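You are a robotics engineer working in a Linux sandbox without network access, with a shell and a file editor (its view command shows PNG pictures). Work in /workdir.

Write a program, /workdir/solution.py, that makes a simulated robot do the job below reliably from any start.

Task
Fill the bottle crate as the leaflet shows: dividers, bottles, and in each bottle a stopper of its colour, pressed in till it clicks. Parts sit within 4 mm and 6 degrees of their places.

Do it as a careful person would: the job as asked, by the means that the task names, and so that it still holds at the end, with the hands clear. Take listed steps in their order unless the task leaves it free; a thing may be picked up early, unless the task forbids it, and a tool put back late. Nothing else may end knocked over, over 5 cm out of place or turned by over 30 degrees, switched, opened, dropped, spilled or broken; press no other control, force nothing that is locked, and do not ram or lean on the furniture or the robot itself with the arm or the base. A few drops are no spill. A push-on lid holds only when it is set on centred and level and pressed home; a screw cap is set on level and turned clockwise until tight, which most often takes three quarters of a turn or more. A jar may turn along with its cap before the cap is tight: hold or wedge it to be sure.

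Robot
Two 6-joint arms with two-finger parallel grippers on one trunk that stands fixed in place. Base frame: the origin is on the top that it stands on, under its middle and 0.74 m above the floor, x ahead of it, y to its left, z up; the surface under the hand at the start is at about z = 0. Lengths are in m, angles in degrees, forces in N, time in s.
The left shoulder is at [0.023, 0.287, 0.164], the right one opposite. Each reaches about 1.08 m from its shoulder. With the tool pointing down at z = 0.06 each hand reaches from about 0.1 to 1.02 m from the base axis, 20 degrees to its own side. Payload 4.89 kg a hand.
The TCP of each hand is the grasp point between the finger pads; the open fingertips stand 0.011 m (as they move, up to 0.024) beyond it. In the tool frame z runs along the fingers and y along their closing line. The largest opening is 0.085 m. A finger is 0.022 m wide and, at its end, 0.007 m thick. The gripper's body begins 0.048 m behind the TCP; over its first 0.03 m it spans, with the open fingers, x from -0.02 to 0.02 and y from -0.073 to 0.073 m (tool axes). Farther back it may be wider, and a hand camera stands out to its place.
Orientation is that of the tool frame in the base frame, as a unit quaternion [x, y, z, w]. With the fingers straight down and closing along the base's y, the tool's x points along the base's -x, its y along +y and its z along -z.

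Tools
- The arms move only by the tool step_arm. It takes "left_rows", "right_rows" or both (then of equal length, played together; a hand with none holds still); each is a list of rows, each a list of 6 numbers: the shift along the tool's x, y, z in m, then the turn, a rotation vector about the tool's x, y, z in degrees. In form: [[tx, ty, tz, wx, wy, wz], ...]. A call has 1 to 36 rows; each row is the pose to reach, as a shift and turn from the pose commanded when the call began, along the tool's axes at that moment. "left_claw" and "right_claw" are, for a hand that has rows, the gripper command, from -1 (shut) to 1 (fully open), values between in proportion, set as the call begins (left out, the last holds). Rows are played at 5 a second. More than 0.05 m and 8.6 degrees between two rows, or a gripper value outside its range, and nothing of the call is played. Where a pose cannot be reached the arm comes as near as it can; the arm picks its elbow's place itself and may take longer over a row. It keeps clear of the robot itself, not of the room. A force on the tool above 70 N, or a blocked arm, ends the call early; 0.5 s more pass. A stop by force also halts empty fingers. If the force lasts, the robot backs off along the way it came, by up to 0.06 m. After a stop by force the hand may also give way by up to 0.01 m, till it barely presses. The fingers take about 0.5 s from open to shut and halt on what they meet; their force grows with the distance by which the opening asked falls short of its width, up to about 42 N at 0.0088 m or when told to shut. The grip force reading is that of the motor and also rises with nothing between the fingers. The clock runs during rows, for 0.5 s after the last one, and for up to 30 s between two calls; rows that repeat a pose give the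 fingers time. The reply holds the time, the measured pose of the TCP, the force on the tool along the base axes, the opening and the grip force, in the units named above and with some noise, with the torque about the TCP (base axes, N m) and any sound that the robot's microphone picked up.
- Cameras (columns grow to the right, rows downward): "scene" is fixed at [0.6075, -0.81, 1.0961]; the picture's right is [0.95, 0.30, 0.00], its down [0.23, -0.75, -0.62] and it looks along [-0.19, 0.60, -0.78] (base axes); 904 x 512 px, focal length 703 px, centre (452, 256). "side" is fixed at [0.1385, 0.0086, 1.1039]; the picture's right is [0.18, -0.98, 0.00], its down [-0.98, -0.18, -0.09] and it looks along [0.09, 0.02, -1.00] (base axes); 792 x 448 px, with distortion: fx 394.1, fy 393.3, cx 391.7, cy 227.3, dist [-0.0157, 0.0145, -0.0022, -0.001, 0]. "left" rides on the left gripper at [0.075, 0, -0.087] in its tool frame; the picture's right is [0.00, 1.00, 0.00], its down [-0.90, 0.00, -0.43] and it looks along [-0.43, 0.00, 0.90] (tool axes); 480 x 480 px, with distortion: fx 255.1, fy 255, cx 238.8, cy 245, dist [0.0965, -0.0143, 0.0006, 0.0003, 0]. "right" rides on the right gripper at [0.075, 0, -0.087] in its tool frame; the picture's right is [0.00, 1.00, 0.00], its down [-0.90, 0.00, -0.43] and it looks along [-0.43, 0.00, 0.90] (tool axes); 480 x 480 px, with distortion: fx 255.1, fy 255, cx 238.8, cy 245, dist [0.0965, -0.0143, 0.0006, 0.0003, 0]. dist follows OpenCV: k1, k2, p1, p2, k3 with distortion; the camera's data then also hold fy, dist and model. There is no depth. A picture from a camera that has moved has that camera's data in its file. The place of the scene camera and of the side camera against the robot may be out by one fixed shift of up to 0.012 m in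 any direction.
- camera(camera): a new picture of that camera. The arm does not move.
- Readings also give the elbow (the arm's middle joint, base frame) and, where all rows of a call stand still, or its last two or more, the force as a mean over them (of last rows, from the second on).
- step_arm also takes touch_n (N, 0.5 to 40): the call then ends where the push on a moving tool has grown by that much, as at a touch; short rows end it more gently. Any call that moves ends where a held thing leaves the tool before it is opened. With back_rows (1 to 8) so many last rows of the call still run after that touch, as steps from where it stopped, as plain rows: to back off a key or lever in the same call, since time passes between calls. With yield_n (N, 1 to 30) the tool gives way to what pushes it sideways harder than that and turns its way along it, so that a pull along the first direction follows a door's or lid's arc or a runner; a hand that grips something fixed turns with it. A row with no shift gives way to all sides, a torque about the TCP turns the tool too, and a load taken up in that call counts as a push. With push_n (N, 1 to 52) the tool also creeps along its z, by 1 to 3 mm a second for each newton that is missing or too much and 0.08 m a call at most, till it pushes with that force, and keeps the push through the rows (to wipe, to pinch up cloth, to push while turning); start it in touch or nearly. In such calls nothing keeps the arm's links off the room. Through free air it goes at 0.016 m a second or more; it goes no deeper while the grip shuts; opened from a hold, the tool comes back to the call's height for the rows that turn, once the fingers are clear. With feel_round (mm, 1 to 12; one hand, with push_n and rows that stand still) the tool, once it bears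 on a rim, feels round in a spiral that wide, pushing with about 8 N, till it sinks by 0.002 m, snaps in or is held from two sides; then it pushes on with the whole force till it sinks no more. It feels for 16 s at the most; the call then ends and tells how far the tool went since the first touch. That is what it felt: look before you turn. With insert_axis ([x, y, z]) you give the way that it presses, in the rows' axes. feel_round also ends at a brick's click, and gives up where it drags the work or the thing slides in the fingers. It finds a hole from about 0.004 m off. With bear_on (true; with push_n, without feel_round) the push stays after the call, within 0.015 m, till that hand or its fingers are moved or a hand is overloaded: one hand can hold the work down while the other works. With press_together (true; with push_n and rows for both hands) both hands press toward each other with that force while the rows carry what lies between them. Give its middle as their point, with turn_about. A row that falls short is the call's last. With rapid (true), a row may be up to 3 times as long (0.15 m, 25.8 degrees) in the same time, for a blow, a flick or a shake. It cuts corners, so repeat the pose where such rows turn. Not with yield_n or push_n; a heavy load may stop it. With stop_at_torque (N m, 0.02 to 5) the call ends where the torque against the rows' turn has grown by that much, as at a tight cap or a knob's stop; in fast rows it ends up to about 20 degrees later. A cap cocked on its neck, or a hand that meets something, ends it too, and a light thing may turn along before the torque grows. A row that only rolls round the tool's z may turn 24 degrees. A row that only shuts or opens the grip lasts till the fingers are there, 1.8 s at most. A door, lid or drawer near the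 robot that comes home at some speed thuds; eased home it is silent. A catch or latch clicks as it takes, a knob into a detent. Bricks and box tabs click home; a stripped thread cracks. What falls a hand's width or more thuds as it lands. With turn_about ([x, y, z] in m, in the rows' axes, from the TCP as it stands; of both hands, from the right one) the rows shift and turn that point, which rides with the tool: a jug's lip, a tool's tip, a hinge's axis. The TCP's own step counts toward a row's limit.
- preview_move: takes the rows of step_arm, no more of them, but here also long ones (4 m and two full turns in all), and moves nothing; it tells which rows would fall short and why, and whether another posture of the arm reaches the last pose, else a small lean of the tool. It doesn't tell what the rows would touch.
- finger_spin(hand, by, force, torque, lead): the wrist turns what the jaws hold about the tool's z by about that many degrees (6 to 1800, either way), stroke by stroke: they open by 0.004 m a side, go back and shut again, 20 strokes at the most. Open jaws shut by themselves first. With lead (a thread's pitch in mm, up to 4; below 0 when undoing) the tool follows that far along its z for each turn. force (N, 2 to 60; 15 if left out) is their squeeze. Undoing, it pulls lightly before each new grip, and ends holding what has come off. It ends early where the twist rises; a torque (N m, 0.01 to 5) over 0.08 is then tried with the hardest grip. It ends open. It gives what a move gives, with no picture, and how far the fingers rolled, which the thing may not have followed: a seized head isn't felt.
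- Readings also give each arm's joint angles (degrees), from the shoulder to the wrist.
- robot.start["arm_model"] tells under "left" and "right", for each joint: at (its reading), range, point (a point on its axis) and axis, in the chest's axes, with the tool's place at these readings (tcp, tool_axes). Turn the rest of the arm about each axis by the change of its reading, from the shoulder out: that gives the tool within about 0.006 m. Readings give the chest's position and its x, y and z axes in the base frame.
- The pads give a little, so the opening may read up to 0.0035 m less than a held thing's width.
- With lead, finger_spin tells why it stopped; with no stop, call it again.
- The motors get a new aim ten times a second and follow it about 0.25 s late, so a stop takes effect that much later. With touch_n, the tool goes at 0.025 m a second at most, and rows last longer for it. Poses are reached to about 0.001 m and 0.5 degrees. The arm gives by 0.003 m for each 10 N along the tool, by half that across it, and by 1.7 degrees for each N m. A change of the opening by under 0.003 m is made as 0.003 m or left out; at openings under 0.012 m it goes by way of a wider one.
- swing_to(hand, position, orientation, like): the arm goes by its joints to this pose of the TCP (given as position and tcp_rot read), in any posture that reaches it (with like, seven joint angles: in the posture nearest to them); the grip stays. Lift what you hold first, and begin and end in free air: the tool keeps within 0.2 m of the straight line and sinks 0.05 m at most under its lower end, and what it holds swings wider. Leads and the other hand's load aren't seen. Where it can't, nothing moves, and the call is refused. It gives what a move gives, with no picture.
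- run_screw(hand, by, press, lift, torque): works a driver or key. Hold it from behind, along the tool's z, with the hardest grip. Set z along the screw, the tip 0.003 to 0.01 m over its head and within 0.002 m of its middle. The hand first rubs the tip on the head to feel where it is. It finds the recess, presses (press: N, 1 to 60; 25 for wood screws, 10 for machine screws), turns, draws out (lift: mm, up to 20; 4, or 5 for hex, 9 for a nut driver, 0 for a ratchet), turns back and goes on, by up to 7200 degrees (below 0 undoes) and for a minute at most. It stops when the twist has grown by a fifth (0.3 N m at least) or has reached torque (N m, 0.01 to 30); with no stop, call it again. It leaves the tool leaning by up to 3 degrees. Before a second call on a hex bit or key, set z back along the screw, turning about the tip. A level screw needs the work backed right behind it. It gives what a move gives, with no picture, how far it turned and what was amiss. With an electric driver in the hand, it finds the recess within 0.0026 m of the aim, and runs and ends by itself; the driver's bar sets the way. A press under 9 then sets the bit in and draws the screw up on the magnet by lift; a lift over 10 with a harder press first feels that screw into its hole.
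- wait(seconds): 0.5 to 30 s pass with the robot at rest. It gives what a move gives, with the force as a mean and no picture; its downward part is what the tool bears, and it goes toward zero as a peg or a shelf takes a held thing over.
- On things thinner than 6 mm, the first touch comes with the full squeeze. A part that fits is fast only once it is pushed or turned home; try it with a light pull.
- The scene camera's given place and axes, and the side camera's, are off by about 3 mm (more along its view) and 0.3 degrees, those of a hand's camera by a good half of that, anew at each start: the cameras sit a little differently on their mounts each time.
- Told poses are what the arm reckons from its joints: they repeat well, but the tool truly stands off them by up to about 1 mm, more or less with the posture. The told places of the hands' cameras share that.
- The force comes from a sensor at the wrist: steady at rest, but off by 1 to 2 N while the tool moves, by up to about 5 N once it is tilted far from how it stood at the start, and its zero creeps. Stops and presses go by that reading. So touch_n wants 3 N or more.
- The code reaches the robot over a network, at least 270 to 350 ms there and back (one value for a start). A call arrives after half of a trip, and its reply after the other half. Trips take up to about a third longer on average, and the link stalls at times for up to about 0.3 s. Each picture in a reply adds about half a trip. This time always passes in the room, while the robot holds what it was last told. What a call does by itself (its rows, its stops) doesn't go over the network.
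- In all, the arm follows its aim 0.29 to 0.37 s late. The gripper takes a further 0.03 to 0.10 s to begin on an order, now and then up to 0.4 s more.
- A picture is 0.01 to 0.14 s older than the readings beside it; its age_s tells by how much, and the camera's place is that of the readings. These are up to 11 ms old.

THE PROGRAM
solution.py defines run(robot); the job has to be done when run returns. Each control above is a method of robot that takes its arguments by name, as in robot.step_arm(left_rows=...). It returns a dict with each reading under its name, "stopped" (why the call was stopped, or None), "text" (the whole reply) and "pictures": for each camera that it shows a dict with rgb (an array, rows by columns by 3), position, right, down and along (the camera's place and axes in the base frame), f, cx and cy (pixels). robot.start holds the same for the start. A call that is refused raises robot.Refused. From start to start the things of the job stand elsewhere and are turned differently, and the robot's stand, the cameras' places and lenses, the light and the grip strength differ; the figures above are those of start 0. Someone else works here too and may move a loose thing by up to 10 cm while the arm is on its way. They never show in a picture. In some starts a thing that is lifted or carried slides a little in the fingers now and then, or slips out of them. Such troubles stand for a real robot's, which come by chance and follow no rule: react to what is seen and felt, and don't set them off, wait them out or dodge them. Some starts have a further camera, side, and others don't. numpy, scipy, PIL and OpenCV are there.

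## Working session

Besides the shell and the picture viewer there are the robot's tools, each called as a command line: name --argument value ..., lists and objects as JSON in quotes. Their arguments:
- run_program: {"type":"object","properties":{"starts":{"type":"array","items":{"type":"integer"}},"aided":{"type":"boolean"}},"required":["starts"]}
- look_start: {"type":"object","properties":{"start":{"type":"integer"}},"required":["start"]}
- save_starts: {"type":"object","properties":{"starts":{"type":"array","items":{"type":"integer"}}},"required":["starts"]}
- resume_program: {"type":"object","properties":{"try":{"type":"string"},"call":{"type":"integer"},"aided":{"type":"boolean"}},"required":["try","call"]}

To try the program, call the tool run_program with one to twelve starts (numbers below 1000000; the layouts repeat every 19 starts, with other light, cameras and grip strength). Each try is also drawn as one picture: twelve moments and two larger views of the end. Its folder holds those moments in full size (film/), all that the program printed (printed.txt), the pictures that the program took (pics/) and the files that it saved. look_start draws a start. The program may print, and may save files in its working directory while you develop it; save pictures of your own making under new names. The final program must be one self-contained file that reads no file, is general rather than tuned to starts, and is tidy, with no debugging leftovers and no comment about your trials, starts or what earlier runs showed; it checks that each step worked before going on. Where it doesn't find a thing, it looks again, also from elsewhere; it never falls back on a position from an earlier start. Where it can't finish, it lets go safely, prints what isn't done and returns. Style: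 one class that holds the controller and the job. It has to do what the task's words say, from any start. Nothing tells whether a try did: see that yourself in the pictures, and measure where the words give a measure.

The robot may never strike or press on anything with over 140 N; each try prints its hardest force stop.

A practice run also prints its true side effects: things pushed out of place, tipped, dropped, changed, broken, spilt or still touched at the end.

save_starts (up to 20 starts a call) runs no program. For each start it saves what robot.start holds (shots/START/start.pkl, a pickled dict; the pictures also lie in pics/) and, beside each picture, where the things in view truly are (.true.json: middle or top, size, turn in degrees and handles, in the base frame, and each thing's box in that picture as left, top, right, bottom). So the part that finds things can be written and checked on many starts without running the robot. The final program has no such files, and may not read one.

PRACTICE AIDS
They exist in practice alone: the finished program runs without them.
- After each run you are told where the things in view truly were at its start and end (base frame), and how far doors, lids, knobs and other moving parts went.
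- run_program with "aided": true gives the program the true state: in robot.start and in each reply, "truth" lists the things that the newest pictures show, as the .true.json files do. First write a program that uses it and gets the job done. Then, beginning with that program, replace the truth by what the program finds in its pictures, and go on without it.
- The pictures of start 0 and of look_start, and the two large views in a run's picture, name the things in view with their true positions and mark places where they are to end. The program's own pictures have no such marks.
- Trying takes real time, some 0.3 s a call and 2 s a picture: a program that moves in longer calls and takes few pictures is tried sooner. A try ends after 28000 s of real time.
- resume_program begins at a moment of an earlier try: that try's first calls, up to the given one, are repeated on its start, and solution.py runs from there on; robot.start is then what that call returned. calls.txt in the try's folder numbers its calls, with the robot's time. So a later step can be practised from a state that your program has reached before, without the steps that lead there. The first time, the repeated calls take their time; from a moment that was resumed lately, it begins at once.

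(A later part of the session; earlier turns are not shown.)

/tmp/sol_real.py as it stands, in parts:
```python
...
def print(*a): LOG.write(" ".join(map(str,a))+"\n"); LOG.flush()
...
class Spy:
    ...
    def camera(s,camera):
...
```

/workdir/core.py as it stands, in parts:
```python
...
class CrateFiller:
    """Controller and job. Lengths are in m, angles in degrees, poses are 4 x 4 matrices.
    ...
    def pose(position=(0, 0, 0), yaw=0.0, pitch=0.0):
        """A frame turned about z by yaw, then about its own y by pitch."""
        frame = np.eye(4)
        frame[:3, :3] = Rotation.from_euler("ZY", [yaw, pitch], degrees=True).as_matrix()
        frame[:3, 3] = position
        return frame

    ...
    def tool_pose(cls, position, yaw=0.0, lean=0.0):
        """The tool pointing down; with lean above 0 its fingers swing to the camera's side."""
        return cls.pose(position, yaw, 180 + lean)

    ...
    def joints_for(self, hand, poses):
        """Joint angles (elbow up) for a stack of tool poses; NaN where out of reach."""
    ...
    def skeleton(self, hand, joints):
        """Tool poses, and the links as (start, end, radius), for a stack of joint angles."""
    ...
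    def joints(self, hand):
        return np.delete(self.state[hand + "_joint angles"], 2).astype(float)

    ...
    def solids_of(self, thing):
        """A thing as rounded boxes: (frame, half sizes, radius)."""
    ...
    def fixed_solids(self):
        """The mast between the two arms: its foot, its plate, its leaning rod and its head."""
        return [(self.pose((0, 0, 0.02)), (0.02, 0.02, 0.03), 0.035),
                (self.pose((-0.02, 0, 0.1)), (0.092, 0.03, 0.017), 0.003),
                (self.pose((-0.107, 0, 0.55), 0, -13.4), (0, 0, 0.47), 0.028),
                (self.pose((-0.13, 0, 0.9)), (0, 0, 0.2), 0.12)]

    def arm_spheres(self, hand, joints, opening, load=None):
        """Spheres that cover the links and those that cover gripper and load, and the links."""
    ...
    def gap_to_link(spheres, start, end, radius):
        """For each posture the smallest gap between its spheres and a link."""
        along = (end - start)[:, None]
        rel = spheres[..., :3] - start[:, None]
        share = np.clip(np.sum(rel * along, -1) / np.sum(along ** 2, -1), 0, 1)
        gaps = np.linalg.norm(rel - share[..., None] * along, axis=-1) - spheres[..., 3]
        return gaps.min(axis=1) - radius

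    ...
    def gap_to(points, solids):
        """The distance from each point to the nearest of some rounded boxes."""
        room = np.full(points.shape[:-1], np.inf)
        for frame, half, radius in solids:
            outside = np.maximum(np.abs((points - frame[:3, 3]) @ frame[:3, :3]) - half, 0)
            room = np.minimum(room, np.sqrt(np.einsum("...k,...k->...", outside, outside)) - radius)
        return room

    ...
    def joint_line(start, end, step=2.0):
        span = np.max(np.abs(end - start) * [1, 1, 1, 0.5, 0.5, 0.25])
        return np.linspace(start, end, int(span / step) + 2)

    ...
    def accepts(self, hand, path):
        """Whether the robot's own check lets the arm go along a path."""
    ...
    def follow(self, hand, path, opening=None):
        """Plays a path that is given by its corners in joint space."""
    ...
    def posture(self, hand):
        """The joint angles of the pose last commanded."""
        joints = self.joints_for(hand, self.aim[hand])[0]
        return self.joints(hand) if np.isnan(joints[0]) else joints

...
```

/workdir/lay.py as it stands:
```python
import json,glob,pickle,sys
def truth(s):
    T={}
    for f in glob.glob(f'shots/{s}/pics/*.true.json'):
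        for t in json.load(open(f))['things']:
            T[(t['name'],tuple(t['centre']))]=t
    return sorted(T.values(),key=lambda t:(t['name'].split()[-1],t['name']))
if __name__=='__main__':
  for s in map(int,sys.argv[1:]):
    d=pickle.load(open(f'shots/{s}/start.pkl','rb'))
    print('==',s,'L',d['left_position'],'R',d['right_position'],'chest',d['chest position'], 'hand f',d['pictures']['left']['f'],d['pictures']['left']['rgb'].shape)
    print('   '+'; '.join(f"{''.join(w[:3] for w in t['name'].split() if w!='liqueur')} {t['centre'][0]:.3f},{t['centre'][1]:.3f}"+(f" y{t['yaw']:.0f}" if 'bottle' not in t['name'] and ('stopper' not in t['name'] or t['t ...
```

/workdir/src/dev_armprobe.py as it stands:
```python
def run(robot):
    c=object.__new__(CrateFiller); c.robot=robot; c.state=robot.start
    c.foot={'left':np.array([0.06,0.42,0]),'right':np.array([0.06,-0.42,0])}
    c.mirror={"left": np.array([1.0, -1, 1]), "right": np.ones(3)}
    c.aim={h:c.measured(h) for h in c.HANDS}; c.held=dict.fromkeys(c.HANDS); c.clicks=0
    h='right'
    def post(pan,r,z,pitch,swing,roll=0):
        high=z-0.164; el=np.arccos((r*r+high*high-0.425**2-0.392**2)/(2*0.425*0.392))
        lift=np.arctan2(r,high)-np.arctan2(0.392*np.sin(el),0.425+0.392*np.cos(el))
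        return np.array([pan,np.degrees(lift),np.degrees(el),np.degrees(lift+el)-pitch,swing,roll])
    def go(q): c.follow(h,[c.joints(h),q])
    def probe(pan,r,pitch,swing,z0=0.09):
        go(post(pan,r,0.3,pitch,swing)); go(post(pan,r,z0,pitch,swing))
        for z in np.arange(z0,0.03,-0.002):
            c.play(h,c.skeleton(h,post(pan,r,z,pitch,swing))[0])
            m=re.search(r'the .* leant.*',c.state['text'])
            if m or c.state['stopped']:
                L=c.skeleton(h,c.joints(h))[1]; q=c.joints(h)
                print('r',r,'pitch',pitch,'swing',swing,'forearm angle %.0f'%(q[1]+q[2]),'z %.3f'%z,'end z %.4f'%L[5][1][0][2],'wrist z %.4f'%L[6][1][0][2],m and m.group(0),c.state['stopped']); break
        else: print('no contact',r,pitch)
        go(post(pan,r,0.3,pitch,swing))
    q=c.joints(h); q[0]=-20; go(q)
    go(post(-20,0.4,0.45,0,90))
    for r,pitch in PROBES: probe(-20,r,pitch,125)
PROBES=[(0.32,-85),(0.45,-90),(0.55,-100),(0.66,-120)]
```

resume_program --try "030_start51" --call 329 --aided true

```text
start 51: the program crashed; ended at 776 s after 48 calls; force stops 1, the hardest at 70 N; side effects: none; picture: runs/032_start51/film.png
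truly, at the start (base frame, m): slotted divider middle [0.565, -0.182, 0.044], turned 8.0 degrees; slotted divider middle [0.573, -0.238, 0.044], turned 8.0 degrees; cream liqueur bottle middle [0.19, 0.062, 0.075], turned -122.0 degrees; cream liqueur bottle middle [0.127, 0.176, 0.075], turned -72.0 degrees; red liqueur bottle middle [0.246, 0.343, 0.075], turned 44.0 degrees; red liqueur bottle middle [0.497, 0.219, 0.075], turned -93.0 degrees; green liqueur bottle middle [0.403, 0.143, 0.075], turned -31.0 degrees; green liqueur bottle middle [0.486, 0.428, 0.075], turned -68.0 degrees; cream stopper middle [0.443, -0.418, 0.015], turned -138.0 degrees; cream stopper middle [0.222, -0.07, 0.015], turned 164.0 degrees; red stopper middle [0.474, -0.286, 0.015], turned -111.0 degrees; red stopper middle [0.264, -0.177, 0.013], turned -110.0 degrees; green stopper middle [0.116, -0.127, 0.015], turned 145.0 degrees; green stopper middle [0.393, -0.165, 0.015], turned 152.0 degrees; leaflet middle [0.655, 0.116, 0.133], turned -92.0 degrees; divider rack middle [0.569, -0.21, 0.013], turned 8.0 degrees
truly, at the end (base frame, m): slotted divider middle [0.359, 0.021, 0.04], turned 0.0 degrees; slotted divider middle [0.358, -0.041, 0.04], turned 0.0 degrees; cream liqueur bottle middle [0.389, 0.051, 0.083], turned -110.0 degrees; cream liqueur bottle middle [0.328, 0.051, 0.083], turned -68.0 degrees; red liqueur bottle middle [0.389, -0.009, 0.083], turned -147.0 degrees; green liqueur bottle middle [0.39, -0.071, 0.083], turned -54.0 degrees; green liqueur bottle middle [0.326, -0.071, 0.083], turned -131.0 degrees; cream stopper middle [0.328, 0.051, 0.159], turned -61.0 degrees; cream stopper middle [0.389, 0.051, 0.159], turned 153.0 degrees; red stopper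 middle [0.389, -0.009, 0.159], turned -75.0 degrees; red stopper middle [0.328, -0.011, 0.159], turned -118.0 degrees; green stopper middle [0.39, -0.071, 0.159], turned 167.0 degrees; green stopper middle [0.326, -0.071, 0.159], turned 96.0 degrees; bottle crate middle [0.358, -0.01, 0.035], turned -90.0 degrees
r 0.32 pitch -85 swing 125 forearm angle 178 z 0.068 end z 0.0686 wrist z 0.1682 the right forearm leant on something, up to 39 N None
r 0.45 pitch -90 swing 125 forearm angle 161 z 0.068 end z 0.0679 wrist z 0.1679 the right forearm leant on something, up to 22 N None
r 0.55 pitch -100 swing 125 forearm angle 149 z 0.068 end z 0.0683 wrist z 0.1667 the right forearm leant on something, up to 12 N None
Traceback (most recent call last):
  File "solution.py", line 1987, in run
    for r,pitch in PROBES: probe(-20,r,pitch,125)
                           ~~~~~^^^^^^^^^^^^^^^^^
  File "solution.py", line 1976, in probe
    go(post(pan,r,0.3,pitch,swing)); go(post(pan,r,z0,pitch,swing))
    ~~^^^^^^^^^^^^^^^^^^^^^^^^^^^^^
  File "solution.py", line 1974, in go
    def go(q): c.follow(h,[c.joints(h),q])
               ~~~~~~~~^^^^^^^^^^^^^^^^^^^
  File "solution.py", line 540, in follow
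    raise RuntimeError(f"the {hand} arm did not get where it was sent: {stopped}")
RuntimeError: the right arm did not get where it was sent: stopped in row 5 (right hand): the force on the tool passed its limit at 70 N (the readings are from after the stop); the commanded pose is now the measured one
```

```bash
cd /workdir && python3 - <<'EOF'
s=open('src/dev_armprobe.py').read()
s=s.replace("""    def probe(pan,r,pitch,swing,z0=0.09):
        go(post(pan,r,0.3,pitch,swing)); go(post(pan,r,z0,pitch,swing))
        for z in np.arange(z0,0.03,-0.002):""","""    def probe(pan,r,pitch,swing,z0=0.09):
        go(post(pan,r,0.33,pitch,swing)); go(post(pan,r,z0,pitch,swing))
        for z in np.arange(z0,z0-0.06,-0.002):""").replace("go(post(pan,r,0.3,pitch,swing))\n    q=","go(post(pan,r,0.33,pitch,swing))\n    q=")
s=s.replace("for r,pitch in PROBES: probe(-20,r,pitch,125)","""for r,pitch in ((0.58,100),(0.58,120),(0.6,140)): probe(-18,r,pitch,90,0.09+0.1*np.sin(np.radians(pitch)))
    go(post(-18,0.5,0.4,0,90))
    d=np.array([0.569,-0.21])-[0.06,-0.42]; r=np.sqrt(d@d-0.134**2); pan=np.degrees(np.arctan2(d[1],d[0])-np.arctan2(0.134,r))
    go(post(-18,r,0.4,-110,130))
    probe(pan,r,-110,130,0.11)""")
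open('src/dev_armprobe.py','w').write(s)
EOF
cat core.py src/dev_armprobe.py > solution.py
```

```text
(no output)
```

resume_program --try "030_start51" --call 329 --aided true

```text
start 51: the program crashed; ended at 813 s after 75 calls; force stops 1, the hardest at 77 N; side effects: none; picture: runs/033_start51/film.png
truly, at the start (base frame, m): slotted divider middle [0.565, -0.182, 0.044], turned 8.0 degrees; slotted divider middle [0.573, -0.238, 0.044], turned 8.0 degrees; cream liqueur bottle middle [0.19, 0.062, 0.075], turned -122.0 degrees; cream liqueur bottle middle [0.127, 0.176, 0.075], turned -72.0 degrees; red liqueur bottle middle [0.246, 0.343, 0.075], turned 44.0 degrees; red liqueur bottle middle [0.497, 0.219, 0.075], turned -93.0 degrees; green liqueur bottle middle [0.403, 0.143, 0.075], turned -31.0 degrees; green liqueur bottle middle [0.486, 0.428, 0.075], turned -68.0 degrees; cream stopper middle [0.443, -0.418, 0.015], turned -138.0 degrees; cream stopper middle [0.222, -0.07, 0.015], turned 164.0 degrees; red stopper middle [0.474, -0.286, 0.015], turned -111.0 degrees; red stopper middle [0.264, -0.177, 0.013], turned -110.0 degrees; green stopper middle [0.116, -0.127, 0.015], turned 145.0 degrees; green stopper middle [0.393, -0.165, 0.015], turned 152.0 degrees; leaflet middle [0.655, 0.116, 0.133], turned -92.0 degrees; divider rack middle [0.569, -0.21, 0.013], turned 8.0 degrees
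truly, at the end (base frame, m): slotted divider middle [0.359, 0.021, 0.04], turned 0.0 degrees; slotted divider middle [0.358, -0.041, 0.04], turned 0.0 degrees; cream liqueur bottle middle [0.389, 0.051, 0.083], turned -110.0 degrees; cream liqueur bottle middle [0.328, 0.051, 0.083], turned -68.0 degrees; red liqueur bottle middle [0.328, -0.011, 0.083], turned 55.0 degrees; red liqueur bottle middle [0.389, -0.009, 0.083], turned -147.0 degrees; green liqueur bottle middle [0.39, -0.071, 0.083], turned -54.0 degrees; green liqueur bottle middle [0.326, -0.071, 0.083], turned -131.0 degrees; cream stopper middle [0.328, 0.051, 0.159], turned -61.0 degrees; cream stopper middle [0.389, 0.051, 0.159], turned 153.0 degrees; red stopper middle [0.389, -0.009, 0.159], turned -75.0 degrees; red stopper middle [0.328, -0.011, 0.159], turned -118.0 degrees; green stopper middle [0.39, -0.071, 0.159], turned 167.0 degrees; green stopper middle [0.326, -0.071, 0.159], turned 96.0 degrees; bottle crate middle [0.358, -0.01, 0.035], turned -90.0 degrees
r 0.58 pitch 100 swing 90 forearm angle 140 z 0.140 end z 0.1414 wrist z 0.0428 the right wrist leant on something, up to 13 N None
r 0.58 pitch 120 swing 90 forearm angle 140 z 0.139 end z 0.1398 wrist z 0.0533 the right wrist leant on something, up to 22 N None
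r 0.6 pitch 140 swing 90 forearm angle 139 z 0.122 end z 0.1245 wrist z 0.0599 the right wrist leant on something, up to 17 N None
Traceback (most recent call last):
  File "solution.py", line 1990, in run
    go(post(-18,r,0.4,-110,130))
    ~~^^^^^^^^^^^^^^^^^^^^^^^^^^
  File "solution.py", line 1974, in go
    def go(q): c.follow(h,[c.joints(h),q])
               ~~~~~~~~^^^^^^^^^^^^^^^^^^^
  File "solution.py", line 540, in follow
    raise RuntimeError(f"the {hand} arm did not get where it was sent: {stopped}")
RuntimeError: the right arm did not get where it was sent: stopped in row 10 (right hand): the force on the tool passed its limit at 77 N (the readings are from after the stop); the commanded pose is now the measured one
```

```bash
cd /workdir && python3 - <<'EOF'
s=open('src/dev_armprobe.py').read()
a=s.index("    q=c.joints(h); q[0]=-20")
s=s[:a]+'''    q=c.joints(h); q[0]=0; go(q)
    go(post(10,0.35,0.45,-60,130))
    d=np.array([0.326,-0.071])-[0.06,-0.42]; r=np.sqrt(d@d-0.134**2); pan=np.degrees(np.arctan2(d[1],d[0])-np.arctan2(0.134,r))
    for pitch in (-90,-60,-40): probe(pan,r,pitch,140,0.27)
'''
open('src/dev_armprobe.py','w').write(s)
EOF
cat core.py src/dev_armprobe.py > solution.py
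```

```text
(no output)
```

resume_program --try "030_start51" --call 329 --aided true

```text
start 51: the program crashed; ended at 710 s after 3 calls; force stops 0; side effects: none; picture: runs/034_start51/film.png
truly, at the start (base frame, m): slotted divider middle [0.565, -0.182, 0.044], turned 8.0 degrees; slotted divider middle [0.573, -0.238, 0.044], turned 8.0 degrees; cream liqueur bottle middle [0.19, 0.062, 0.075], turned -122.0 degrees; cream liqueur bottle middle [0.127, 0.176, 0.075], turned -72.0 degrees; red liqueur bottle middle [0.246, 0.343, 0.075], turned 44.0 degrees; red liqueur bottle middle [0.497, 0.219, 0.075], turned -93.0 degrees; green liqueur bottle middle [0.403, 0.143, 0.075], turned -31.0 degrees; green liqueur bottle middle [0.486, 0.428, 0.075], turned -68.0 degrees; cream stopper middle [0.443, -0.418, 0.015], turned -138.0 degrees; cream stopper middle [0.222, -0.07, 0.015], turned 164.0 degrees; red stopper middle [0.474, -0.286, 0.015], turned -111.0 degrees; red stopper middle [0.264, -0.177, 0.013], turned -110.0 degrees; green stopper middle [0.116, -0.127, 0.015], turned 145.0 degrees; green stopper middle [0.393, -0.165, 0.015], turned 152.0 degrees; leaflet middle [0.655, 0.116, 0.133], turned -92.0 degrees; divider rack middle [0.569, -0.21, 0.013], turned 8.0 degrees
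truly, at the end (base frame, m): slotted divider middle [0.359, 0.021, 0.04], turned 0.0 degrees; slotted divider middle [0.358, -0.041, 0.04], turned 0.0 degrees; cream liqueur bottle middle [0.389, 0.051, 0.083], turned -110.0 degrees; cream liqueur bottle middle [0.328, 0.051, 0.083], turned -68.0 degrees; red liqueur bottle middle [0.328, -0.011, 0.083], turned 55.0 degrees; red liqueur bottle middle [0.389, -0.009, 0.083], turned -147.0 degrees; green liqueur bottle middle [0.39, -0.071, 0.083], turned -54.0 degrees; green liqueur bottle middle [0.326, -0.071, 0.083], turned -131.0 degrees; cream stopper middle [0.328, 0.051, 0.159], turned -61.0 degrees; cream stopper middle [0.389, 0.051, 0.159], turned 153.0 degrees; red stopper middle [0.389, -0.009, 0.159], turned -75.0 degrees; red stopper middle [0.328, -0.011, 0.159], turned -118.0 degrees; green stopper middle [0.39, -0.071, 0.159], turned 167.0 degrees; green stopper middle [0.326, -0.071, 0.159], turned 96.0 degrees; bottle crate middle [0.358, -0.01, 0.035], turned -90.0 degrees; divider rack middle [0.569, -0.21, 0.013], turned 8.0 degrees
Traceback (most recent call last):
  File "solution.py", line 1988, in run
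    for pitch in (-90,-60,-40): probe(pan,r,pitch,140,0.27)
                                ~~~~~^^^^^^^^^^^^^^^^^^^^^^
  File "solution.py", line 1976, in probe
    go(post(pan,r,0.33,pitch,swing)); go(post(pan,r,z0,pitch,swing))
    ~~^^^^^^^^^^^^^^^^^^^^^^^^^^^^^^
  File "solution.py", line 1974, in go
    def go(q): c.follow(h,[c.joints(h),q])
               ~~~~~~~~^^^^^^^^^^^^^^^^^^^
  File "solution.py", line 540, in follow
    raise RuntimeError(f"the {hand} arm did not get where it was sent: {stopped}")
RuntimeError: the right arm did not get where it was sent: None
```

```bash
cd /workdir && cat > src/dev_shoulderprobe.py <<'EOF'
def run(robot):
    c=CrateFiller(robot); h='left'
    def go(q): c.follow(h,[c.posture(h),np.array(q,float)])
    def bottle():
        T=robot.camera(camera='scene')['truth']
        B=[t for t in T if 'bottle' in t['name'] and np.linalg.norm(np.subtract(t['centre'][:2],(0.225,0.37)))<0.04]
        return B and (np.round(B[0]['centre'],4).tolist(),B[0]['tilt'])
    q=c.posture(h); print(q); go([q[0],-10,60,50,90,0]); go([-20,-10,60,50,90,0]); b0=bottle(); print(b0)
    for pan in np.arange(-28,-52,-1.5):
        go([pan,-10,60,50,90,0]); b=bottle()
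        L=c.skeleton(h,c.joints(h))[1]; s=L[2][0][0]
        print(pan,c.joints(h)[:2],b,'dist to shoulder pt %.4f'%np.linalg.norm(s[:2]-b0[0][:2]),'model gap %.4f'%(c.gap_to(np.linspace(L[1][0][0],L[1][1][0],20),c.solids_of(SimpleNamespace(kind='bottle',pose=c.pose((*b0[0][:2],0))))).min()-L[1][2]))
        if b and np.linalg.norm(np.subtract(b[0],b0[0]))>0.001: break
EOF
cat core.py src/dev_shoulderprobe.py > solution.py
```

```text
(no output)
```

run_program --starts '[46]' --aided true

```text
start 46: the program ran to its end; ended at 27 s after 21 calls; force stops 0; side effects: crate bottle0 is still touched; picture: runs/035_start46/film.png
truly, at the start (base frame, m): slotted divider middle [0.498, -0.195, 0.044], turned -2.0 degrees; slotted divider middle [0.496, -0.251, 0.044], turned -2.0 degrees; cream liqueur bottle middle [0.225, 0.37, 0.075], turned -14.0 degrees; cream liqueur bottle middle [0.288, 0.224, 0.075], turned -92.0 degrees; red liqueur bottle middle [0.521, 0.171, 0.075], turned 83.0 degrees; red liqueur bottle middle [0.501, -0.101, 0.075], turned -32.0 degrees; green liqueur bottle middle [0.213, 0.149, 0.075], turned -115.0 degrees; green liqueur bottle middle [0.424, 0.494, 0.075], turned -165.0 degrees; cream stopper middle [0.226, -0.397, 0.015], turned 91.0 degrees; cream stopper middle [0.138, -0.233, 0.015], turned 110.0 degrees; red stopper middle [0.534, -0.32, 0.015], turned -111.0 degrees; red stopper middle [0.191, -0.091, 0.015], turned 67.0 degrees; green stopper middle [0.048, -0.192, 0.015], turned -46.0 degrees; green stopper middle [0.25, -0.143, 0.015], turned 24.0 degrees; divider rack middle [0.497, -0.223, 0.013], turned -2.0 degrees; leaflet middle [0.661, 0.143, 0.133], turned -90.0 degrees
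truly, at the end (base frame, m): slotted divider middle [0.498, -0.195, 0.044], turned -2.0 degrees; slotted divider middle [0.496, -0.251, 0.044], turned -2.0 degrees; cream liqueur bottle middle [0.225, 0.371, 0.075], turned -14.0 degrees; cream liqueur bottle middle [0.288, 0.224, 0.075], turned -92.0 degrees; red liqueur bottle middle [0.521, 0.171, 0.075], turned 83.0 degrees; red liqueur bottle middle [0.501, -0.101, 0.075], turned -32.0 degrees; green liqueur bottle middle [0.213, 0.149, 0.075], turned -115.0 degrees; green liqueur bottle middle [0.424, 0.494, 0.075], turned -165.0 degrees; cream stopper middle [0.226, -0.397, 0.015], turned 91.0 degrees; cream stopper middle [0.138, -0.233, 0.015], turned 110.0 degrees; red stopper middle [0.534, -0.32, 0.015], turned -111.0 degrees; red stopper middle [0.191, -0.091, 0.015], turned 67.0 degrees; green stopper middle [0.048, -0.192, 0.015], turned -46.0 degrees; green stopper middle [0.25, -0.143, 0.015], turned 24.0 degrees; divider rack middle [0.497, -0.223, 0.013], turned -2.0 degrees; stopper block middle [0.314, -0.285, 0.01], turned -90.0 degrees
[24.92412158  2.57041627 85.53970665 88.11012292 90.         25.15330439]
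([0.225, 0.37, 0.075], 0)
-28.0 [-27.9 -10.1] ([0.225, 0.37, 0.075], 0) dist to shoulder pt 0.1235 model gap 0.0381
-29.5 [-29.4 -10.1] ([0.225, 0.37, 0.075], 0) dist to shoulder pt 0.1200 model gap 0.0349
-31.0 [-30.9 -10.1] ([0.225, 0.37, 0.075], 0) dist to shoulder pt 0.1164 model gap 0.0317
-32.5 [-32.4 -10. ] ([0.225, 0.37, 0.075], 0) dist to shoulder pt 0.1128 model gap 0.0283
-34.0 [-34.  -10.1] ([0.225, 0.37, 0.075], 0) dist to shoulder pt 0.1089 model gap 0.0247
-35.5 [-35.5 -10.1] ([0.225, 0.37, 0.075], 0) dist to shoulder pt 0.1053 model gap 0.0212
-37.0 [-37.  -10.1] ([0.225, 0.37, 0.075], 0) dist to shoulder pt 0.1017 model gap 0.0176
-38.5 [-38.6 -10.1] ([0.225, 0.37, 0.075], 0) dist to shoulder pt 0.0978 model gap 0.0138
-40.0 [-39.9 -10. ] ([0.225, 0.371, 0.075], 0) dist to shoulder pt 0.0947 model gap 0.0107
```

```bash
cd /workdir && grep -h PREVIEW runs/02[3-9]*/log.txt runs/030*/log.txt | sed -E 's/.*row [0-9]+: ([^;]*);.*/\1/' | sort | uniq -c; grep -c PREVIEW runs/030*/log.txt | tr '\n' ' '; cat fake.py | head -70; grep -n "skeleton\|links\|arm_spheres" src/[1-5]*.py | cut -c1-150
```

```text
      1 the arm would meet the other arm
     92 the arm would meet the robot's body
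runs/030_start41/log.txt:0 runs/030_start45/log.txt:0 runs/030_start46/log.txt:0 runs/030_start47/log.txt:0 runs/030_start48/log.txt:1 runs/030_start49/log.txt:0 runs/030_start50/log.txt:0 runs/030_start51/log.txt:0 runs/030_start52/log.txt:0 runs/030_start53/log.txt:0 """kinematic stand-in for planner tests: python3 fake.py starts...  (>=100: random layouts)"""
import sys,pickle,os,numpy as np,copy,time
from types import SimpleNamespace as NS
from scipy.spatial.transform import Rotation as R
sys.path.insert(0,'/workdir')
import lay,data
class Refused(Exception): pass
SIZE=dict(crate=[.204,.142,.07],block=[.17,.118,.02],rack=[.1,.096,.026],leaflet=[.42,.193,.265],bottle=[.05,.05,.15],stopper=[.03,.03,.03],divider=[.127,.006,.064])
def layout(s):
    if os.path.exists(f'/workdir/layouts/{s}.pkl'): return pickle.load(open(f'/workdir/layouts/{s}.pkl','rb'))
    return data.alltruth(data.load(s)) if s in data.runs() else None
class Fake:
    fake=1; Refused=Refused
    def __init__(s,S,start,truth):
        s.start=start; s.k=S.Truth(NS(start=start)); s.state={k:v for k,v in start.items() if k not in('pictures','truth')}
        s.cmd={h:s.k.measured(h) for h in s.k.HANDS}; s.T=[]; s.held={}; s.t=0; s.mingap=1
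        import inspect,textwrap,types
        ns=dict(np=np); exec(textwrap.dedent(inspect.getsource(S.CrateFiller.joints_for)).replace('< 68','< 74').replace('low + 3','low').replace('high - 3','high'),ns); s.k.loose_joints=types.MethodType(ns['joints_for'],s.k)
        for t in truth:
            kind,col,P=s.k.parse(t); x=s.k.add(kind,col,P); x.name=t['name']; x.size=t['size']
        s.k.walls=np.array([.80,s.k.known('crate')[0].pose[1,3]+.68])
    def step_arm(s,**k):
        h='left' if 'left_rows' in k else 'right'; rows=np.array(k[h+'_rows']); c=s.k
        stop='touch_n' in k and s.state[h+'_gripper_width']<.003 and h not in s.held
        if stop: rows=rows[:-2]
        P=np.array([s.cmd[h]]+[c.displaced(s.cmd[h],r) for r in rows])
        for a,b in zip(P,P[1:]):
            o=c.offset(a,b)
            if np.linalg.norm(o[:3])>.05 or np.linalg.norm(o[3:])>8.6: raise Refused('row too long')
        q=c.loose_joints(h,P); text=''
        if np.isnan(q).any(): raise Exception('unreachable row')
        if np.abs(np.diff(q,axis=0)).max()>40: print('JUMP',h,np.round(q))
        s.cmd[h]=P[-1]; s.t+=len(rows)*.2+1
        st=s.state=dict(s.state); c.state=st
        if h+'_claw' in k:
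            w=(k[h+'_claw']+1)/2*.085; s.held.pop(h,None)
            if w<.003:
                for x in c.things:
                    pt={'bottle':.145,'stopper':.022,'divider':.048}.get(x.kind)
                    if pt is None: continue
                    l=np.linalg.solve(P[-1],x.pose@[0,0,pt,1])
                    if abs(l[0])<(.06 if x.kind=='divider' else .012) and abs(l[1])<.008 and -.03<l[2]<.05 and st[h+'_gripper_width']>x.size[1]*.5+.012 and 'n' not in k and len(rows)==3:
                        s.held[h]=(x,np.linalg.solve(P[-1],x.pose)); w=.006 if x.kind=='divider' else .03
            st[h+'_gripper_width']=w
        if h in s.held: s.held[h][0].pose=P[-1]@s.held[h][1]
        if len(rows)>3 and 'touch_n' not in k and 'push_n' not in k and np.linalg.norm(rows[-1][:3])>.1:
            g=c.clearance(h,q[1:],load=h in s.held and NS(thing=s.held[h][0],grip=s.held[h][1]) or None).min()
            if g<s.mingap: s.mingap=g
            if g<0:
                L=h in s.held and NS(thing=s.held[h][0],grip=s.held[h][1]) or None; W=c.walls; c.walls=np.array([9,9]); g2=c.clearance(h,q[1:],load=L).min(); g3=c.clearance(h,q[1:],load=L,other=None).min(); c.walls=W
                who=[x.name for x in c.things if c.clearance(h,q[1:],load=L,ignore=[x]).min()>g+1e-4]
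                sys.modules[type(c).__module__].print('HIT',h,round(g,3),'nowalls',round(g2,3),'noother',round(g3,3),who,W,np.round(q[[0,-1]]).tolist())
        if k.get('push_n',0)>20: text='heard: snap'
        st.update({h+'_position':np.round(P[-1][:3,3],4).tolist(),h+'_tcp_rot':R.from_matrix(P[-1][:3,:3]).as_quat().tolist(),h+'_joint angles':np.insert(q[-1],2,0).tolist(),'stopped':'touch' if stop else None,'text':text,'t':round(s.t,1)})
        return st
    def preview_move(s,**k): return dict(text='ok')
    def camera(s,camera):
        c=s.k; h=camera; v=c.view_from(h,c.joints(h),s.cmd[h]); T=[]; s.t+=.6
        for x in c.things:
            if x.kind in('bottle','stopper','divider') and not any(x is y[0] for y in s.held.values()) and x.pose[2,3]<.002 and c.tilt_of(x.pose)<10: x.pose[2,3]=0
            if x.kind in('bottle','stopper','divider') and not any(x is y[0] for y in s.held.values()): x.pose[2,3]-=min(0,np.concatenate(c.shapes_of([x]))[:,2].min())
            m=c.apply(x.pose,[0,0,x.size[2]/2]); pts=np.r_[[m],c.shapes_of([x])[0] if x.kind in('leaflet','crate') else [m]]
            if c.sample(v.free,c.project(v,pts)[None]).max()>.5:
                tilt=int(round(c.tilt_of(x.pose))); T.append(dict(name=x.name,centre=m.tolist(),size=x.size,yaw=float(c.yaw_of(x.pose)),tilt=tilt,dir=np.degrees(np.arctan2(x.pose[1,2],x.pose[0,2]))))
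        return dict(pictures={h:dict(position=v.lens[:3,3],right=v.lens[:3,0],down=v.lens[:3,1],along=v.lens[:3,2],rgb=None)},truth=T)
def complete_truth(s):
    T=layout(s) or lay.truth(s); names=[t['name'] for t in T]
    if 'bottle crate' not in names:
        cy={6:-.06,10:-.06,11:-.01,12:-.01,15:-.06,16:-.01}[s]; T.append(dict(name='bottle crate',centre=[.31 if s==6 else .36,cy,.035],size=SIZE['crate'],yaw=-90,tilt=0))
    return T
src/10_arm.py:32:    def skeleton(self, hand, joints):
src/10_arm.py:33:        """Tool poses, and the links as (start, end, radius), for a stack of joint angles."""
src/10_arm.py:53:        links = [(foot + 0.03 * up, shoulder, 0.068),
src/10_arm.py:61:        return poses, links
src/10_arm.py:138:    def arm_spheres(self, hand, joints, opening, load=None):
src/10_arm.py:139:        """Spheres that cover the links and those that cover gripper and load, and the links."""
src/10_arm.py:140:        poses, links = self.skeleton(hand, joints)
src/10_arm.py:142:        for start, end, radius in links[1:]:
src/10_arm.py:152:        return np.concatenate(body, axis=1), tool, links
src/10_arm.py:155:        body, tool, _ = self.arm_spheres(hand, self.joints(hand), self.opening(hand))
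src/10_arm.py:196:        body, tool, links = self.arm_spheres(hand, joints[usable], opening, load)
src/10_arm.py:203:        gaps += [self.gap_to_link(front, *link) - 0.02 for link in links[:3]]
src/10_arm.py:204:        gaps += [self.gap_to_link(tool, *link) - 0.004 for link in links[4:6]]
src/10_arm.py:206:        frames, far_links = self.skeleton(second, self.joints(second) if other is True or other is None
src/10_arm.py:209:        far_links.append((tcp - 0.03 * axis, tcp - 0.09 * axis, 0.1))
src/10_arm.py:211:            far_links.append((tcp, (frames @ self.held[second].grip)[:, :3, 3], 0.035))
src/10_arm.py:213:                 for link in far_links[:1 if other is None else None]]
src/10_arm.py:220:        start, end, radius = self.skeleton(hand, every[:, None] * np.eye(6)[0])[1][1]
src/10_arm.py:247:            poses = self.skeleton(hand, line)[0]
src/10_arm.py:259:        first, last = self.skeleton(hand, [start, goal])[0]
src/10_arm.py:349:        rows = np.array([self.offset(self.aim[hand], p) for p in self.skeleton(hand, line[picks])[0]])
src/10_arm.py:363:            fine = self.skeleton(hand, np.linspace(start, end, 121))[0]
src/10_arm.py:370:                poses += list(self.skeleton(hand, start + shares[:, None] * (end - start))[0])
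src/20_view.py:26:        links = self.arm_spheres(hand, joints, 0)[0][0, :-4]
src/20_view.py:27:        far = self.arm_spheres(second, self.joints(second), self.opening(second))
src/20_view.py:32:        spheres = np.r_[links, far[0][0], far[1][0, :4], mast, [(*f, 0.085) for f in self.foot.values()]]
src/40_survey.py:149:                                 for rank, pose in enumerate(self.skeleton(hand, postures)[0])])
src/50_job.py:520:                poses = self.skeleton(hand, self.rest_postures(hand)[:6])[0]
```

```bash
cd /workdir && cat > src/dev_shoulderprobe.py <<'EOF'
def run(robot):
    c=CrateFiller(robot)
    def go(q,h='left'): c.follow(h,[c.posture(h),np.array(q,float)])
    def bottle(at):
        for cam in ('scene','side','right'):
            try: T=robot.camera(camera=cam)['truth']
            except robot.Refused: continue
            B=[t for t in T if 'bottle' in t['name'] and np.linalg.norm(np.subtract(t['centre'][:2],at))<0.04]
            if B: return np.array(B[0]['centre'])
    def scan(at,postures):
        b0=bottle(at); print('bottle',b0)
        for q in postures:
            go(q); b=bottle(at); j=c.joints('left'); L=c.skeleton('left',j)[1]
            S=c.solids_of(SimpleNamespace(kind='bottle',pose=c.pose((*b0[:2],0))))
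            ring=np.array([(b0[0]+0.0147*np.cos(a),b0[1]+0.0147*np.sin(a),z) for a in np.arange(0,6.3,0.2) for z in (0.142,0.149)])
            d=lambda a,e: np.linalg.norm(np.linspace(a[0],e[0],200)[:,None]-ring,axis=2).min()
            print(j[:2],b,'sphere %.4f A %.4f B %.4f'%(d(L[2][0],L[2][0]),d(L[2][0],L[2][1]),d(L[2][0],L[4][0])),re.findall('the .* leant.*',c.state['text']))
            if b is not None and np.linalg.norm(b-b0)>0.0009: break
    q=c.posture('left'); go([q[0],-10,60,50,90,0])
    q=c.posture('right'); go([q[0],-10,60,50,90,0],'right'); go([-50,-10,60,50,90,0],'right')
    if bottle((0.232,0.269)) is not None and bottle((0.246,0.343)) is None:
        go([-20,-10,60,50,90,0]); scan((0.232,0.269),[[p,-10,60,50,90,0] for p in np.arange(-30,-54,-2)]); go([0,-10,60,50,90,0])
    else:
        go([-20,-10,60,50,90,0]); scan((0.246,0.343),[[p,-10,60,50,90,0] for p in np.arange(-38,-54,-1.5)])
        go([30,-10,60,50,90,0]); go([50,20,40,100,90,0]); go([58,55,16,130,90,0])
        scan((0.127,0.176),[[58,l,16,l+75,90,0] for l in np.arange(66,81,1)])
        go([58,40,16,115,90,0])
EOF
cat core.py src/dev_shoulderprobe.py > solution.py
```

```text
(no output)
```

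run_program --starts '[51,53]' --aided true

```text
start 51: the program ran to its end; ended at 75 s after 53 calls; force stops 0; side effects: none; picture: runs/036_start51/film.png
truly, at the start (base frame, m): slotted divider middle [0.565, -0.182, 0.044], turned 8.0 degrees; slotted divider middle [0.573, -0.238, 0.044], turned 8.0 degrees; cream liqueur bottle middle [0.19, 0.062, 0.075], turned -122.0 degrees; cream liqueur bottle middle [0.127, 0.176, 0.075], turned -72.0 degrees; red liqueur bottle middle [0.246, 0.343, 0.075], turned 44.0 degrees; red liqueur bottle middle [0.497, 0.219, 0.075], turned -93.0 degrees; green liqueur bottle middle [0.403, 0.143, 0.075], turned -31.0 degrees; green liqueur bottle middle [0.486, 0.428, 0.075], turned -68.0 degrees; cream stopper middle [0.443, -0.418, 0.015], turned -138.0 degrees; cream stopper middle [0.222, -0.07, 0.015], turned 164.0 degrees; red stopper middle [0.474, -0.286, 0.015], turned -111.0 degrees; red stopper middle [0.264, -0.177, 0.013], turned -110.0 degrees; green stopper middle [0.116, -0.127, 0.015], turned 145.0 degrees; green stopper middle [0.393, -0.165, 0.015], turned 152.0 degrees; leaflet middle [0.655, 0.116, 0.133], turned -92.0 degrees; divider rack middle [0.569, -0.21, 0.013], turned 8.0 degrees
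truly, at the end (base frame, m): slotted divider middle [0.565, -0.182, 0.044], turned 8.0 degrees; slotted divider middle [0.573, -0.238, 0.044], turned 8.0 degrees; cream liqueur bottle middle [0.19, 0.062, 0.075], turned -122.0 degrees; cream liqueur bottle middle [0.127, 0.176, 0.075], turned -72.0 degrees; red liqueur bottle middle [0.246, 0.343, 0.075], turned 44.0 degrees; red liqueur bottle middle [0.497, 0.219, 0.075], turned -93.0 degrees; green liqueur bottle middle [0.403, 0.143, 0.075], turned -31.0 degrees; green liqueur bottle middle [0.486, 0.428, 0.075], turned -68.0 degrees; cream stopper middle [0.443, -0.418, 0.015], turned -138.0 degrees; red stopper middle [0.474, -0.286, 0.015], turned -111.0 degrees; red stopper middle [0.264, -0.177, 0.013], turned -110.0 degrees; green stopper middle [0.116, -0.127, 0.015], turned 145.0 degrees; green stopper middle [0.393, -0.165, 0.015], turned 152.0 degrees
bottle [0.246 0.343 0.075]
[-38.1 -10.1] [0.246 0.343 0.075] sphere 0.0922 A 0.0922 B 0.0922 []
[-39.5 -10.1] [0.246 0.343 0.075] sphere 0.0891 A 0.0891 B 0.0891 []
[-41.  -10.1] [0.246 0.343 0.075] sphere 0.0859 A 0.0859 B 0.0859 []
[-42.3  -9.7] [0.246 0.343 0.075] sphere 0.0831 A 0.0831 B 0.0831 []
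[-43.8  -9.8] [0.246 0.344 0.075] sphere 0.0800 A 0.0800 B 0.0800 []
bottle [0.127 0.176 0.075]
[58.  66.2] [0.127 0.176 0.075] sphere 0.2369 A 0.1206 B 0.1057 []
[58.  67.4] [0.127 0.176 0.075] sphere 0.2369 A 0.1168 B 0.1014 []
[58.  68.2] [0.127 0.176 0.075] sphere 0.2369 A 0.1142 B 0.0985 []
[58.  69.4] [0.127 0.176 0.075] sphere 0.2369 A 0.1102 B 0.0942 []
[58.  70.4] [0.127 0.176 0.075] sphere 0.2369 A 0.1069 B 0.0905 []
[58.  71.4] [0.127 0.176 0.075] sphere 0.2369 A 0.1036 B 0.0869 []
[58.  72.2] [0.127 0.176 0.075] sphere 0.2369 A 0.1010 B 0.0839 []
[58.  73.3] [0.127 0.176 0.075] sphere 0.2369 A 0.0974 B 0.0798 []
[58.  74.2] [0.127 0.176 0.075] sphere 0.2369 A 0.0945 B 0.0765 []
[58.  75.2] [0.127 0.176 0.075] sphere 0.2369 A 0.0912 B 0.0727 []
[58.  76.4] [0.127 0.176 0.075] sphere 0.2369 A 0.0873 B 0.0682 []
[58. 77.] [0.127 0.176 0.075] sphere 0.2369 A 0.0854 B 0.0659 []
[58.  78.1] [0.127 0.176 0.075] sphere 0.2369 A 0.0820 B 0.0617 []
[58.  79.1] [0.127 0.176 0.075] sphere 0.2369 A 0.0789 B 0.0578 []
[58.  80.3] [0.127 0.176 0.075] sphere 0.2369 A 0.0752 B 0.0532 []

start 53: the program crashed; ended at 21 s after 14 calls; force stops 0; side effects: none; picture: runs/036_start53/film.png
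truly, at the start (base frame, m): slotted divider middle [0.594, -0.219, 0.044], turned -11.0 degrees; slotted divider middle [0.584, -0.274, 0.044], turned -11.0 degrees; cream liqueur bottle middle [0.24, -0.007, 0.075], turned 159.0 degrees; cream liqueur bottle middle [0.232, 0.269, 0.075], turned -163.0 degrees; red liqueur bottle middle [0.366, 0.175, 0.075], turned 2.0 degrees; red liqueur bottle middle [0.452, 0.21, 0.075], turned -156.0 degrees; green liqueur bottle middle [0.423, 0.046, 0.075], turned -169.0 degrees; green liqueur bottle middle [0.192, -0.095, 0.075], turned 15.0 degrees; cream stopper middle [0.468, -0.479, 0.015], turned 121.0 degrees; cream stopper middle [0.482, -0.269, 0.015], turned -97.0 degrees; red stopper middle [0.419, -0.337, 0.015], turned 52.0 degrees; red stopper middle [0.226, -0.209, 0.015], turned 162.0 degrees; green stopper middle [0.494, -0.077, 0.015], turned -69.0 degrees; green stopper middle [0.163, -0.341, 0.015], turned -140.0 degrees; leaflet middle [0.636, 0.071, 0.133], turned -88.0 degrees; divider rack middle [0.589, -0.246, 0.013], turned -11.0 degrees
truly, at the end (base frame, m): slotted divider middle [0.594, -0.219, 0.044], turned -11.0 degrees; slotted divider middle [0.584, -0.274, 0.044], turned -11.0 degrees; cream liqueur bottle middle [0.24, -0.007, 0.075], turned 159.0 degrees; cream liqueur bottle middle [0.232, 0.269, 0.075], turned -163.0 degrees; red liqueur bottle middle [0.366, 0.175, 0.075], turned 2.0 degrees; red liqueur bottle middle [0.452, 0.21, 0.075], turned -156.0 degrees; green liqueur bottle middle [0.423, 0.046, 0.075], turned -169.0 degrees; green liqueur bottle middle [0.192, -0.095, 0.075], turned 15.0 degrees; cream stopper middle [0.468, -0.479, 0.015], turned 121.0 degrees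; cream stopper middle [0.482, -0.269, 0.015], turned -97.0 degrees; red stopper middle [0.419, -0.337, 0.015], turned 52.0 degrees; red stopper middle [0.226, -0.209, 0.015], turned 162.0 degrees; green stopper middle [0.494, -0.077, 0.015], turned -69.0 degrees; green stopper middle [0.163, -0.341, 0.015], turned -140.0 degrees
bottle [0.232 0.269 0.075]
[-30.2  -9.9] [0.232 0.269 0.075] sphere 0.0939 A 0.0939 B 0.0939 []
[-32.1  -9.9] [0.232 0.269 0.075] sphere 0.0909 A 0.0909 B 0.0909 []
Traceback (most recent call last):
  File "solution.py", line 1985, in run
    go([-20,-10,60,50,90,0]); scan((0.232,0.269),[[p,-10,60,50,90,0] for p in np.arange(-30,-54,-2)]); go([0,-10,60,50,90,0])
                              ~~~~^^^^^^^^^^^^^^^^^^^^^^^^^^^^^^^^^^^^^^^^^^^^^^^^^^^^^^^^^^^^^^^^^^^
  File "solution.py", line 1976, in scan
    go(q); b=bottle(at); j=c.joints('left'); L=c.skeleton('left',j)[1]
    ~~^^^
  File "solution.py", line 1966, in go
    def go(q,h='left'): c.follow(h,[c.posture(h),np.array(q,float)])
                        ~~~~~~~~^^^^^^^^^^^^^^^^^^^^^^^^^^^^^^^^^^^^
  File "solution.py", line 540, in follow
    raise RuntimeError(f"the {hand} arm did not get where it was sent: {stopped}")
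RuntimeError: the left arm did not get where it was sent: stopped in row 4 (left hand): the arm was blocked (forearm on something outside); the commanded pose is now the measured one
```

```bash
cd /workdir && python3 - <<'EOF'
s=open('src/dev_armprobe.py').read()
s=s.replace("    q=c.joints(h); q[0]=0; go(q)\n","    c.follow('left',[c.joints('left'),np.array([0,-10,60,50,90,c.joints('left')[5]])])\n    q=c.joints(h); q[0]=0; go(q)\n")
s=s.replace("for pitch in (-90,-60,-40): probe(pan,r,pitch,140,0.27)","""for pitch in (-85,-60,-40):
        try: probe(pan,r,pitch,140,0.26)
        except RuntimeError as e: print(pitch,e,c.state['text'])""")
open('src/dev_armprobe.py','w').write(s)
EOF
cat core.py src/dev_armprobe.py > solution.py
```

```text
(no output)
```

resume_program --try "030_start51" --call 329 --aided true

```text
start 51: the program ran to its end; ended at 783 s after 57 calls; force stops 0; side effects: none; picture: runs/037_start51/film.png
truly, at the start (base frame, m): slotted divider middle [0.565, -0.182, 0.044], turned 8.0 degrees; slotted divider middle [0.573, -0.238, 0.044], turned 8.0 degrees; cream liqueur bottle middle [0.19, 0.062, 0.075], turned -122.0 degrees; cream liqueur bottle middle [0.127, 0.176, 0.075], turned -72.0 degrees; red liqueur bottle middle [0.246, 0.343, 0.075], turned 44.0 degrees; red liqueur bottle middle [0.497, 0.219, 0.075], turned -93.0 degrees; green liqueur bottle middle [0.403, 0.143, 0.075], turned -31.0 degrees; green liqueur bottle middle [0.486, 0.428, 0.075], turned -68.0 degrees; cream stopper middle [0.443, -0.418, 0.015], turned -138.0 degrees; cream stopper middle [0.222, -0.07, 0.015], turned 164.0 degrees; red stopper middle [0.474, -0.286, 0.015], turned -111.0 degrees; red stopper middle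 [0.264, -0.177, 0.013], turned -110.0 degrees; green stopper middle [0.116, -0.127, 0.015], turned 145.0 degrees; green stopper middle [0.393, -0.165, 0.015], turned 152.0 degrees; leaflet middle [0.655, 0.116, 0.133], turned -92.0 degrees; divider rack middle [0.569, -0.21, 0.013], turned 8.0 degrees
truly, at the end (base frame, m): slotted divider middle [0.359, 0.021, 0.04], turned 0.0 degrees; slotted divider middle [0.358, -0.041, 0.04], turned 0.0 degrees; cream liqueur bottle middle [0.389, 0.051, 0.083], turned -110.0 degrees; cream liqueur bottle middle [0.328, 0.051, 0.083], turned -68.0 degrees; red liqueur bottle middle [0.328, -0.011, 0.083], turned 55.0 degrees; red liqueur bottle middle [0.389, -0.009, 0.083], turned -147.0 degrees; green liqueur bottle middle [0.39, -0.071, 0.083], turned -54.0 degrees; green liqueur bottle middle [0.326, -0.071, 0.083], turned -131.0 degrees; cream stopper middle [0.328, 0.051, 0.159], turned -61.0 degrees; cream stopper middle [0.389, 0.051, 0.159], turned 153.0 degrees; red stopper middle [0.389, -0.009, 0.159], turned -75.0 degrees; red stopper middle [0.328, -0.011, 0.159], turned -118.0 degrees; green stopper middle [0.39, -0.071, 0.159], turned 167.0 degrees; green stopper middle [0.326, -0.071, 0.159], turned 96.0 degrees; divider rack middle [0.569, -0.21, 0.013], turned 8.0 degrees; leaflet middle [0.655, 0.116, 0.133], turned -92.0 degrees
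r 0.41785284491074126 pitch -85 swing 140 forearm angle 144 z 0.230 end z 0.2318 wrist z 0.3314 the right forearm leant on something, up to 16 N None
r 0.41785284491074126 pitch -60 swing 140 forearm angle 143 z 0.236 end z 0.2366 wrist z 0.3233 the right forearm leant on something, up to 24 N None
r 0.41785284491074126 pitch -40 swing 140 forearm angle 144 z 0.230 end z 0.2300 wrist z 0.2944 the right forearm leant on something, up to 9 N None
```

```bash
cd /workdir && cat > src/dev_selfprobe.py <<'EOF'
import pickle
def gaps_of(c,h,q,opening):
    body,tool,links=c.arm_spheres(h,q,opening); out={}
    for i in range(6): out[f'tool-l{i}']=c.gap_to_link(tool,*links[i])
    def sph(i,n=12): a,b,r=links[i]; P=np.linspace(a,b,n,axis=1); return np.dstack([P,np.full(P.shape[:2],r)])
    for j in (5,6,7):
        for i in range(3): out[f'l{j}-l{i}']=c.gap_to_link(sph(j),*links[i])
    out['l7-l4']=c.gap_to_link(sph(7),*links[4])
    for k,sol in enumerate(c.fixed_solids()):
        out[f'tool-m{k}']=(c.gap_to(tool[...,:3],[sol])-tool[...,3]).min(1)
        for j in range(2,8): S=sph(j,20); out[f'l{j}-m{k}']=(c.gap_to(S[...,:3],[sol])-S[...,3]).min(1)
    return out
def run(robot):
    c=CrateFiller(robot); h='left'; rng=np.random.default_rng(1); R=[]
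    q=c.posture('right'); c.follow('right',[q,np.array([q[0],-10,60,50,90,0]),np.array([-60,-10,60,50,90,0])])
    q0=np.array([20,0,70,70,90,0.]); c.follow(h,[c.posture(h),q0]); count=collections.Counter()
    base=gaps_of(c,h,q0[None],0.085)
    for _ in range(30000):
        p=c.tool_pose((rng.uniform(0,0.6),rng.uniform(-0.45,0.6),rng.uniform(0.02,0.35)),rng.uniform(-180,180),0)
        p=p@c.pose(yaw=(y:=rng.uniform(0,360)),pitch=rng.uniform(0,80))@c.pose(yaw=-y)
        q=c.joints_for(h,p)[0]
        if np.isnan(q[0]): continue
        G={k:v[0] for k,v in gaps_of(c,h,q[None],0.085).items()}
        k1,k2=sorted(G,key=G.get)[:2]
        if not -0.005<G[k1]<0.04 or count[k1]>=22: continue
        line=c.joint_line(q0,q,4); GL={k:v.min() for k,v in gaps_of(c,h,line,0.085).items()}
        if min(GL.values())<G[k1]-0.002: continue
        count[k1]+=1; ok=c.accepts(h,[q0,q]); R.append((q,GL,ok))
        if len(R)>=420: break
    pickle.dump(R,open('self.pkl','wb')); print(count)
EOF
cat core.py src/dev_selfprobe.py > solution.py
```

```text
(no output)
```

run_program --starts '[51]' --aided true

```text
start 51: the program ran to its end; ended at 168 s after 323 calls; force stops 0; side effects: none; picture: runs/038_start51/film.png
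truly, at the start (base frame, m): slotted divider middle [0.565, -0.182, 0.044], turned 8.0 degrees; slotted divider middle [0.573, -0.238, 0.044], turned 8.0 degrees; cream liqueur bottle middle [0.19, 0.062, 0.075], turned -122.0 degrees; cream liqueur bottle middle [0.127, 0.176, 0.075], turned -72.0 degrees; red liqueur bottle middle [0.246, 0.343, 0.075], turned 44.0 degrees; red liqueur bottle middle [0.497, 0.219, 0.075], turned -93.0 degrees; green liqueur bottle middle [0.403, 0.143, 0.075], turned -31.0 degrees; green liqueur bottle middle [0.486, 0.428, 0.075], turned -68.0 degrees; cream stopper middle [0.443, -0.418, 0.015], turned -138.0 degrees; cream stopper middle [0.222, -0.07, 0.015], turned 164.0 degrees; red stopper middle [0.474, -0.286, 0.015], turned -111.0 degrees; red stopper middle [0.264, -0.177, 0.013], turned -110.0 degrees; green stopper middle [0.116, -0.127, 0.015], turned 145.0 degrees; green stopper middle [0.393, -0.165, 0.015], turned 152.0 degrees; leaflet middle [0.655, 0.116, 0.133], turned -92.0 degrees; divider rack middle [0.569, -0.21, 0.013], turned 8.0 degrees
truly, at the end (base frame, m): slotted divider middle [0.565, -0.182, 0.044], turned 8.0 degrees; slotted divider middle [0.573, -0.238, 0.044], turned 8.0 degrees; cream liqueur bottle middle [0.19, 0.062, 0.075], turned -122.0 degrees; cream liqueur bottle middle [0.127, 0.176, 0.075], turned -72.0 degrees; red liqueur bottle middle [0.246, 0.343, 0.075], turned 44.0 degrees; red liqueur bottle middle [0.497, 0.219, 0.075], turned -93.0 degrees; green liqueur bottle middle [0.403, 0.143, 0.075], turned -31.0 degrees; green liqueur bottle middle [0.486, 0.428, 0.075], turned -68.0 degrees; cream stopper middle [0.443, -0.418, 0.015], turned -138.0 degrees; cream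 stopper middle [0.222, -0.07, 0.015], turned 164.0 degrees; red stopper middle [0.474, -0.286, 0.015], turned -111.0 degrees; red stopper middle [0.264, -0.177, 0.013], turned -110.0 degrees; green stopper middle [0.393, -0.165, 0.015], turned 152.0 degrees; leaflet middle [0.655, 0.116, 0.133], turned -92.0 degrees
Counter({'l6-m2': 22, 'tool-l5': 22, 'tool-m1': 22, 'l3-m2': 22, 'l4-m2': 22, 'l7-m2': 22, 'tool-m2': 22, 'tool-l4': 22, 'tool-l2': 22, 'tool-l1': 22, 'l6-m1': 22, 'l7-l4': 22, 'tool-l0': 22, 'l6-m3': 14, 'l7-m1': 8, 'tool-m0': 7, 'l7-m3': 3, 'l5-m2': 2, 'l6-m0': 1})
```

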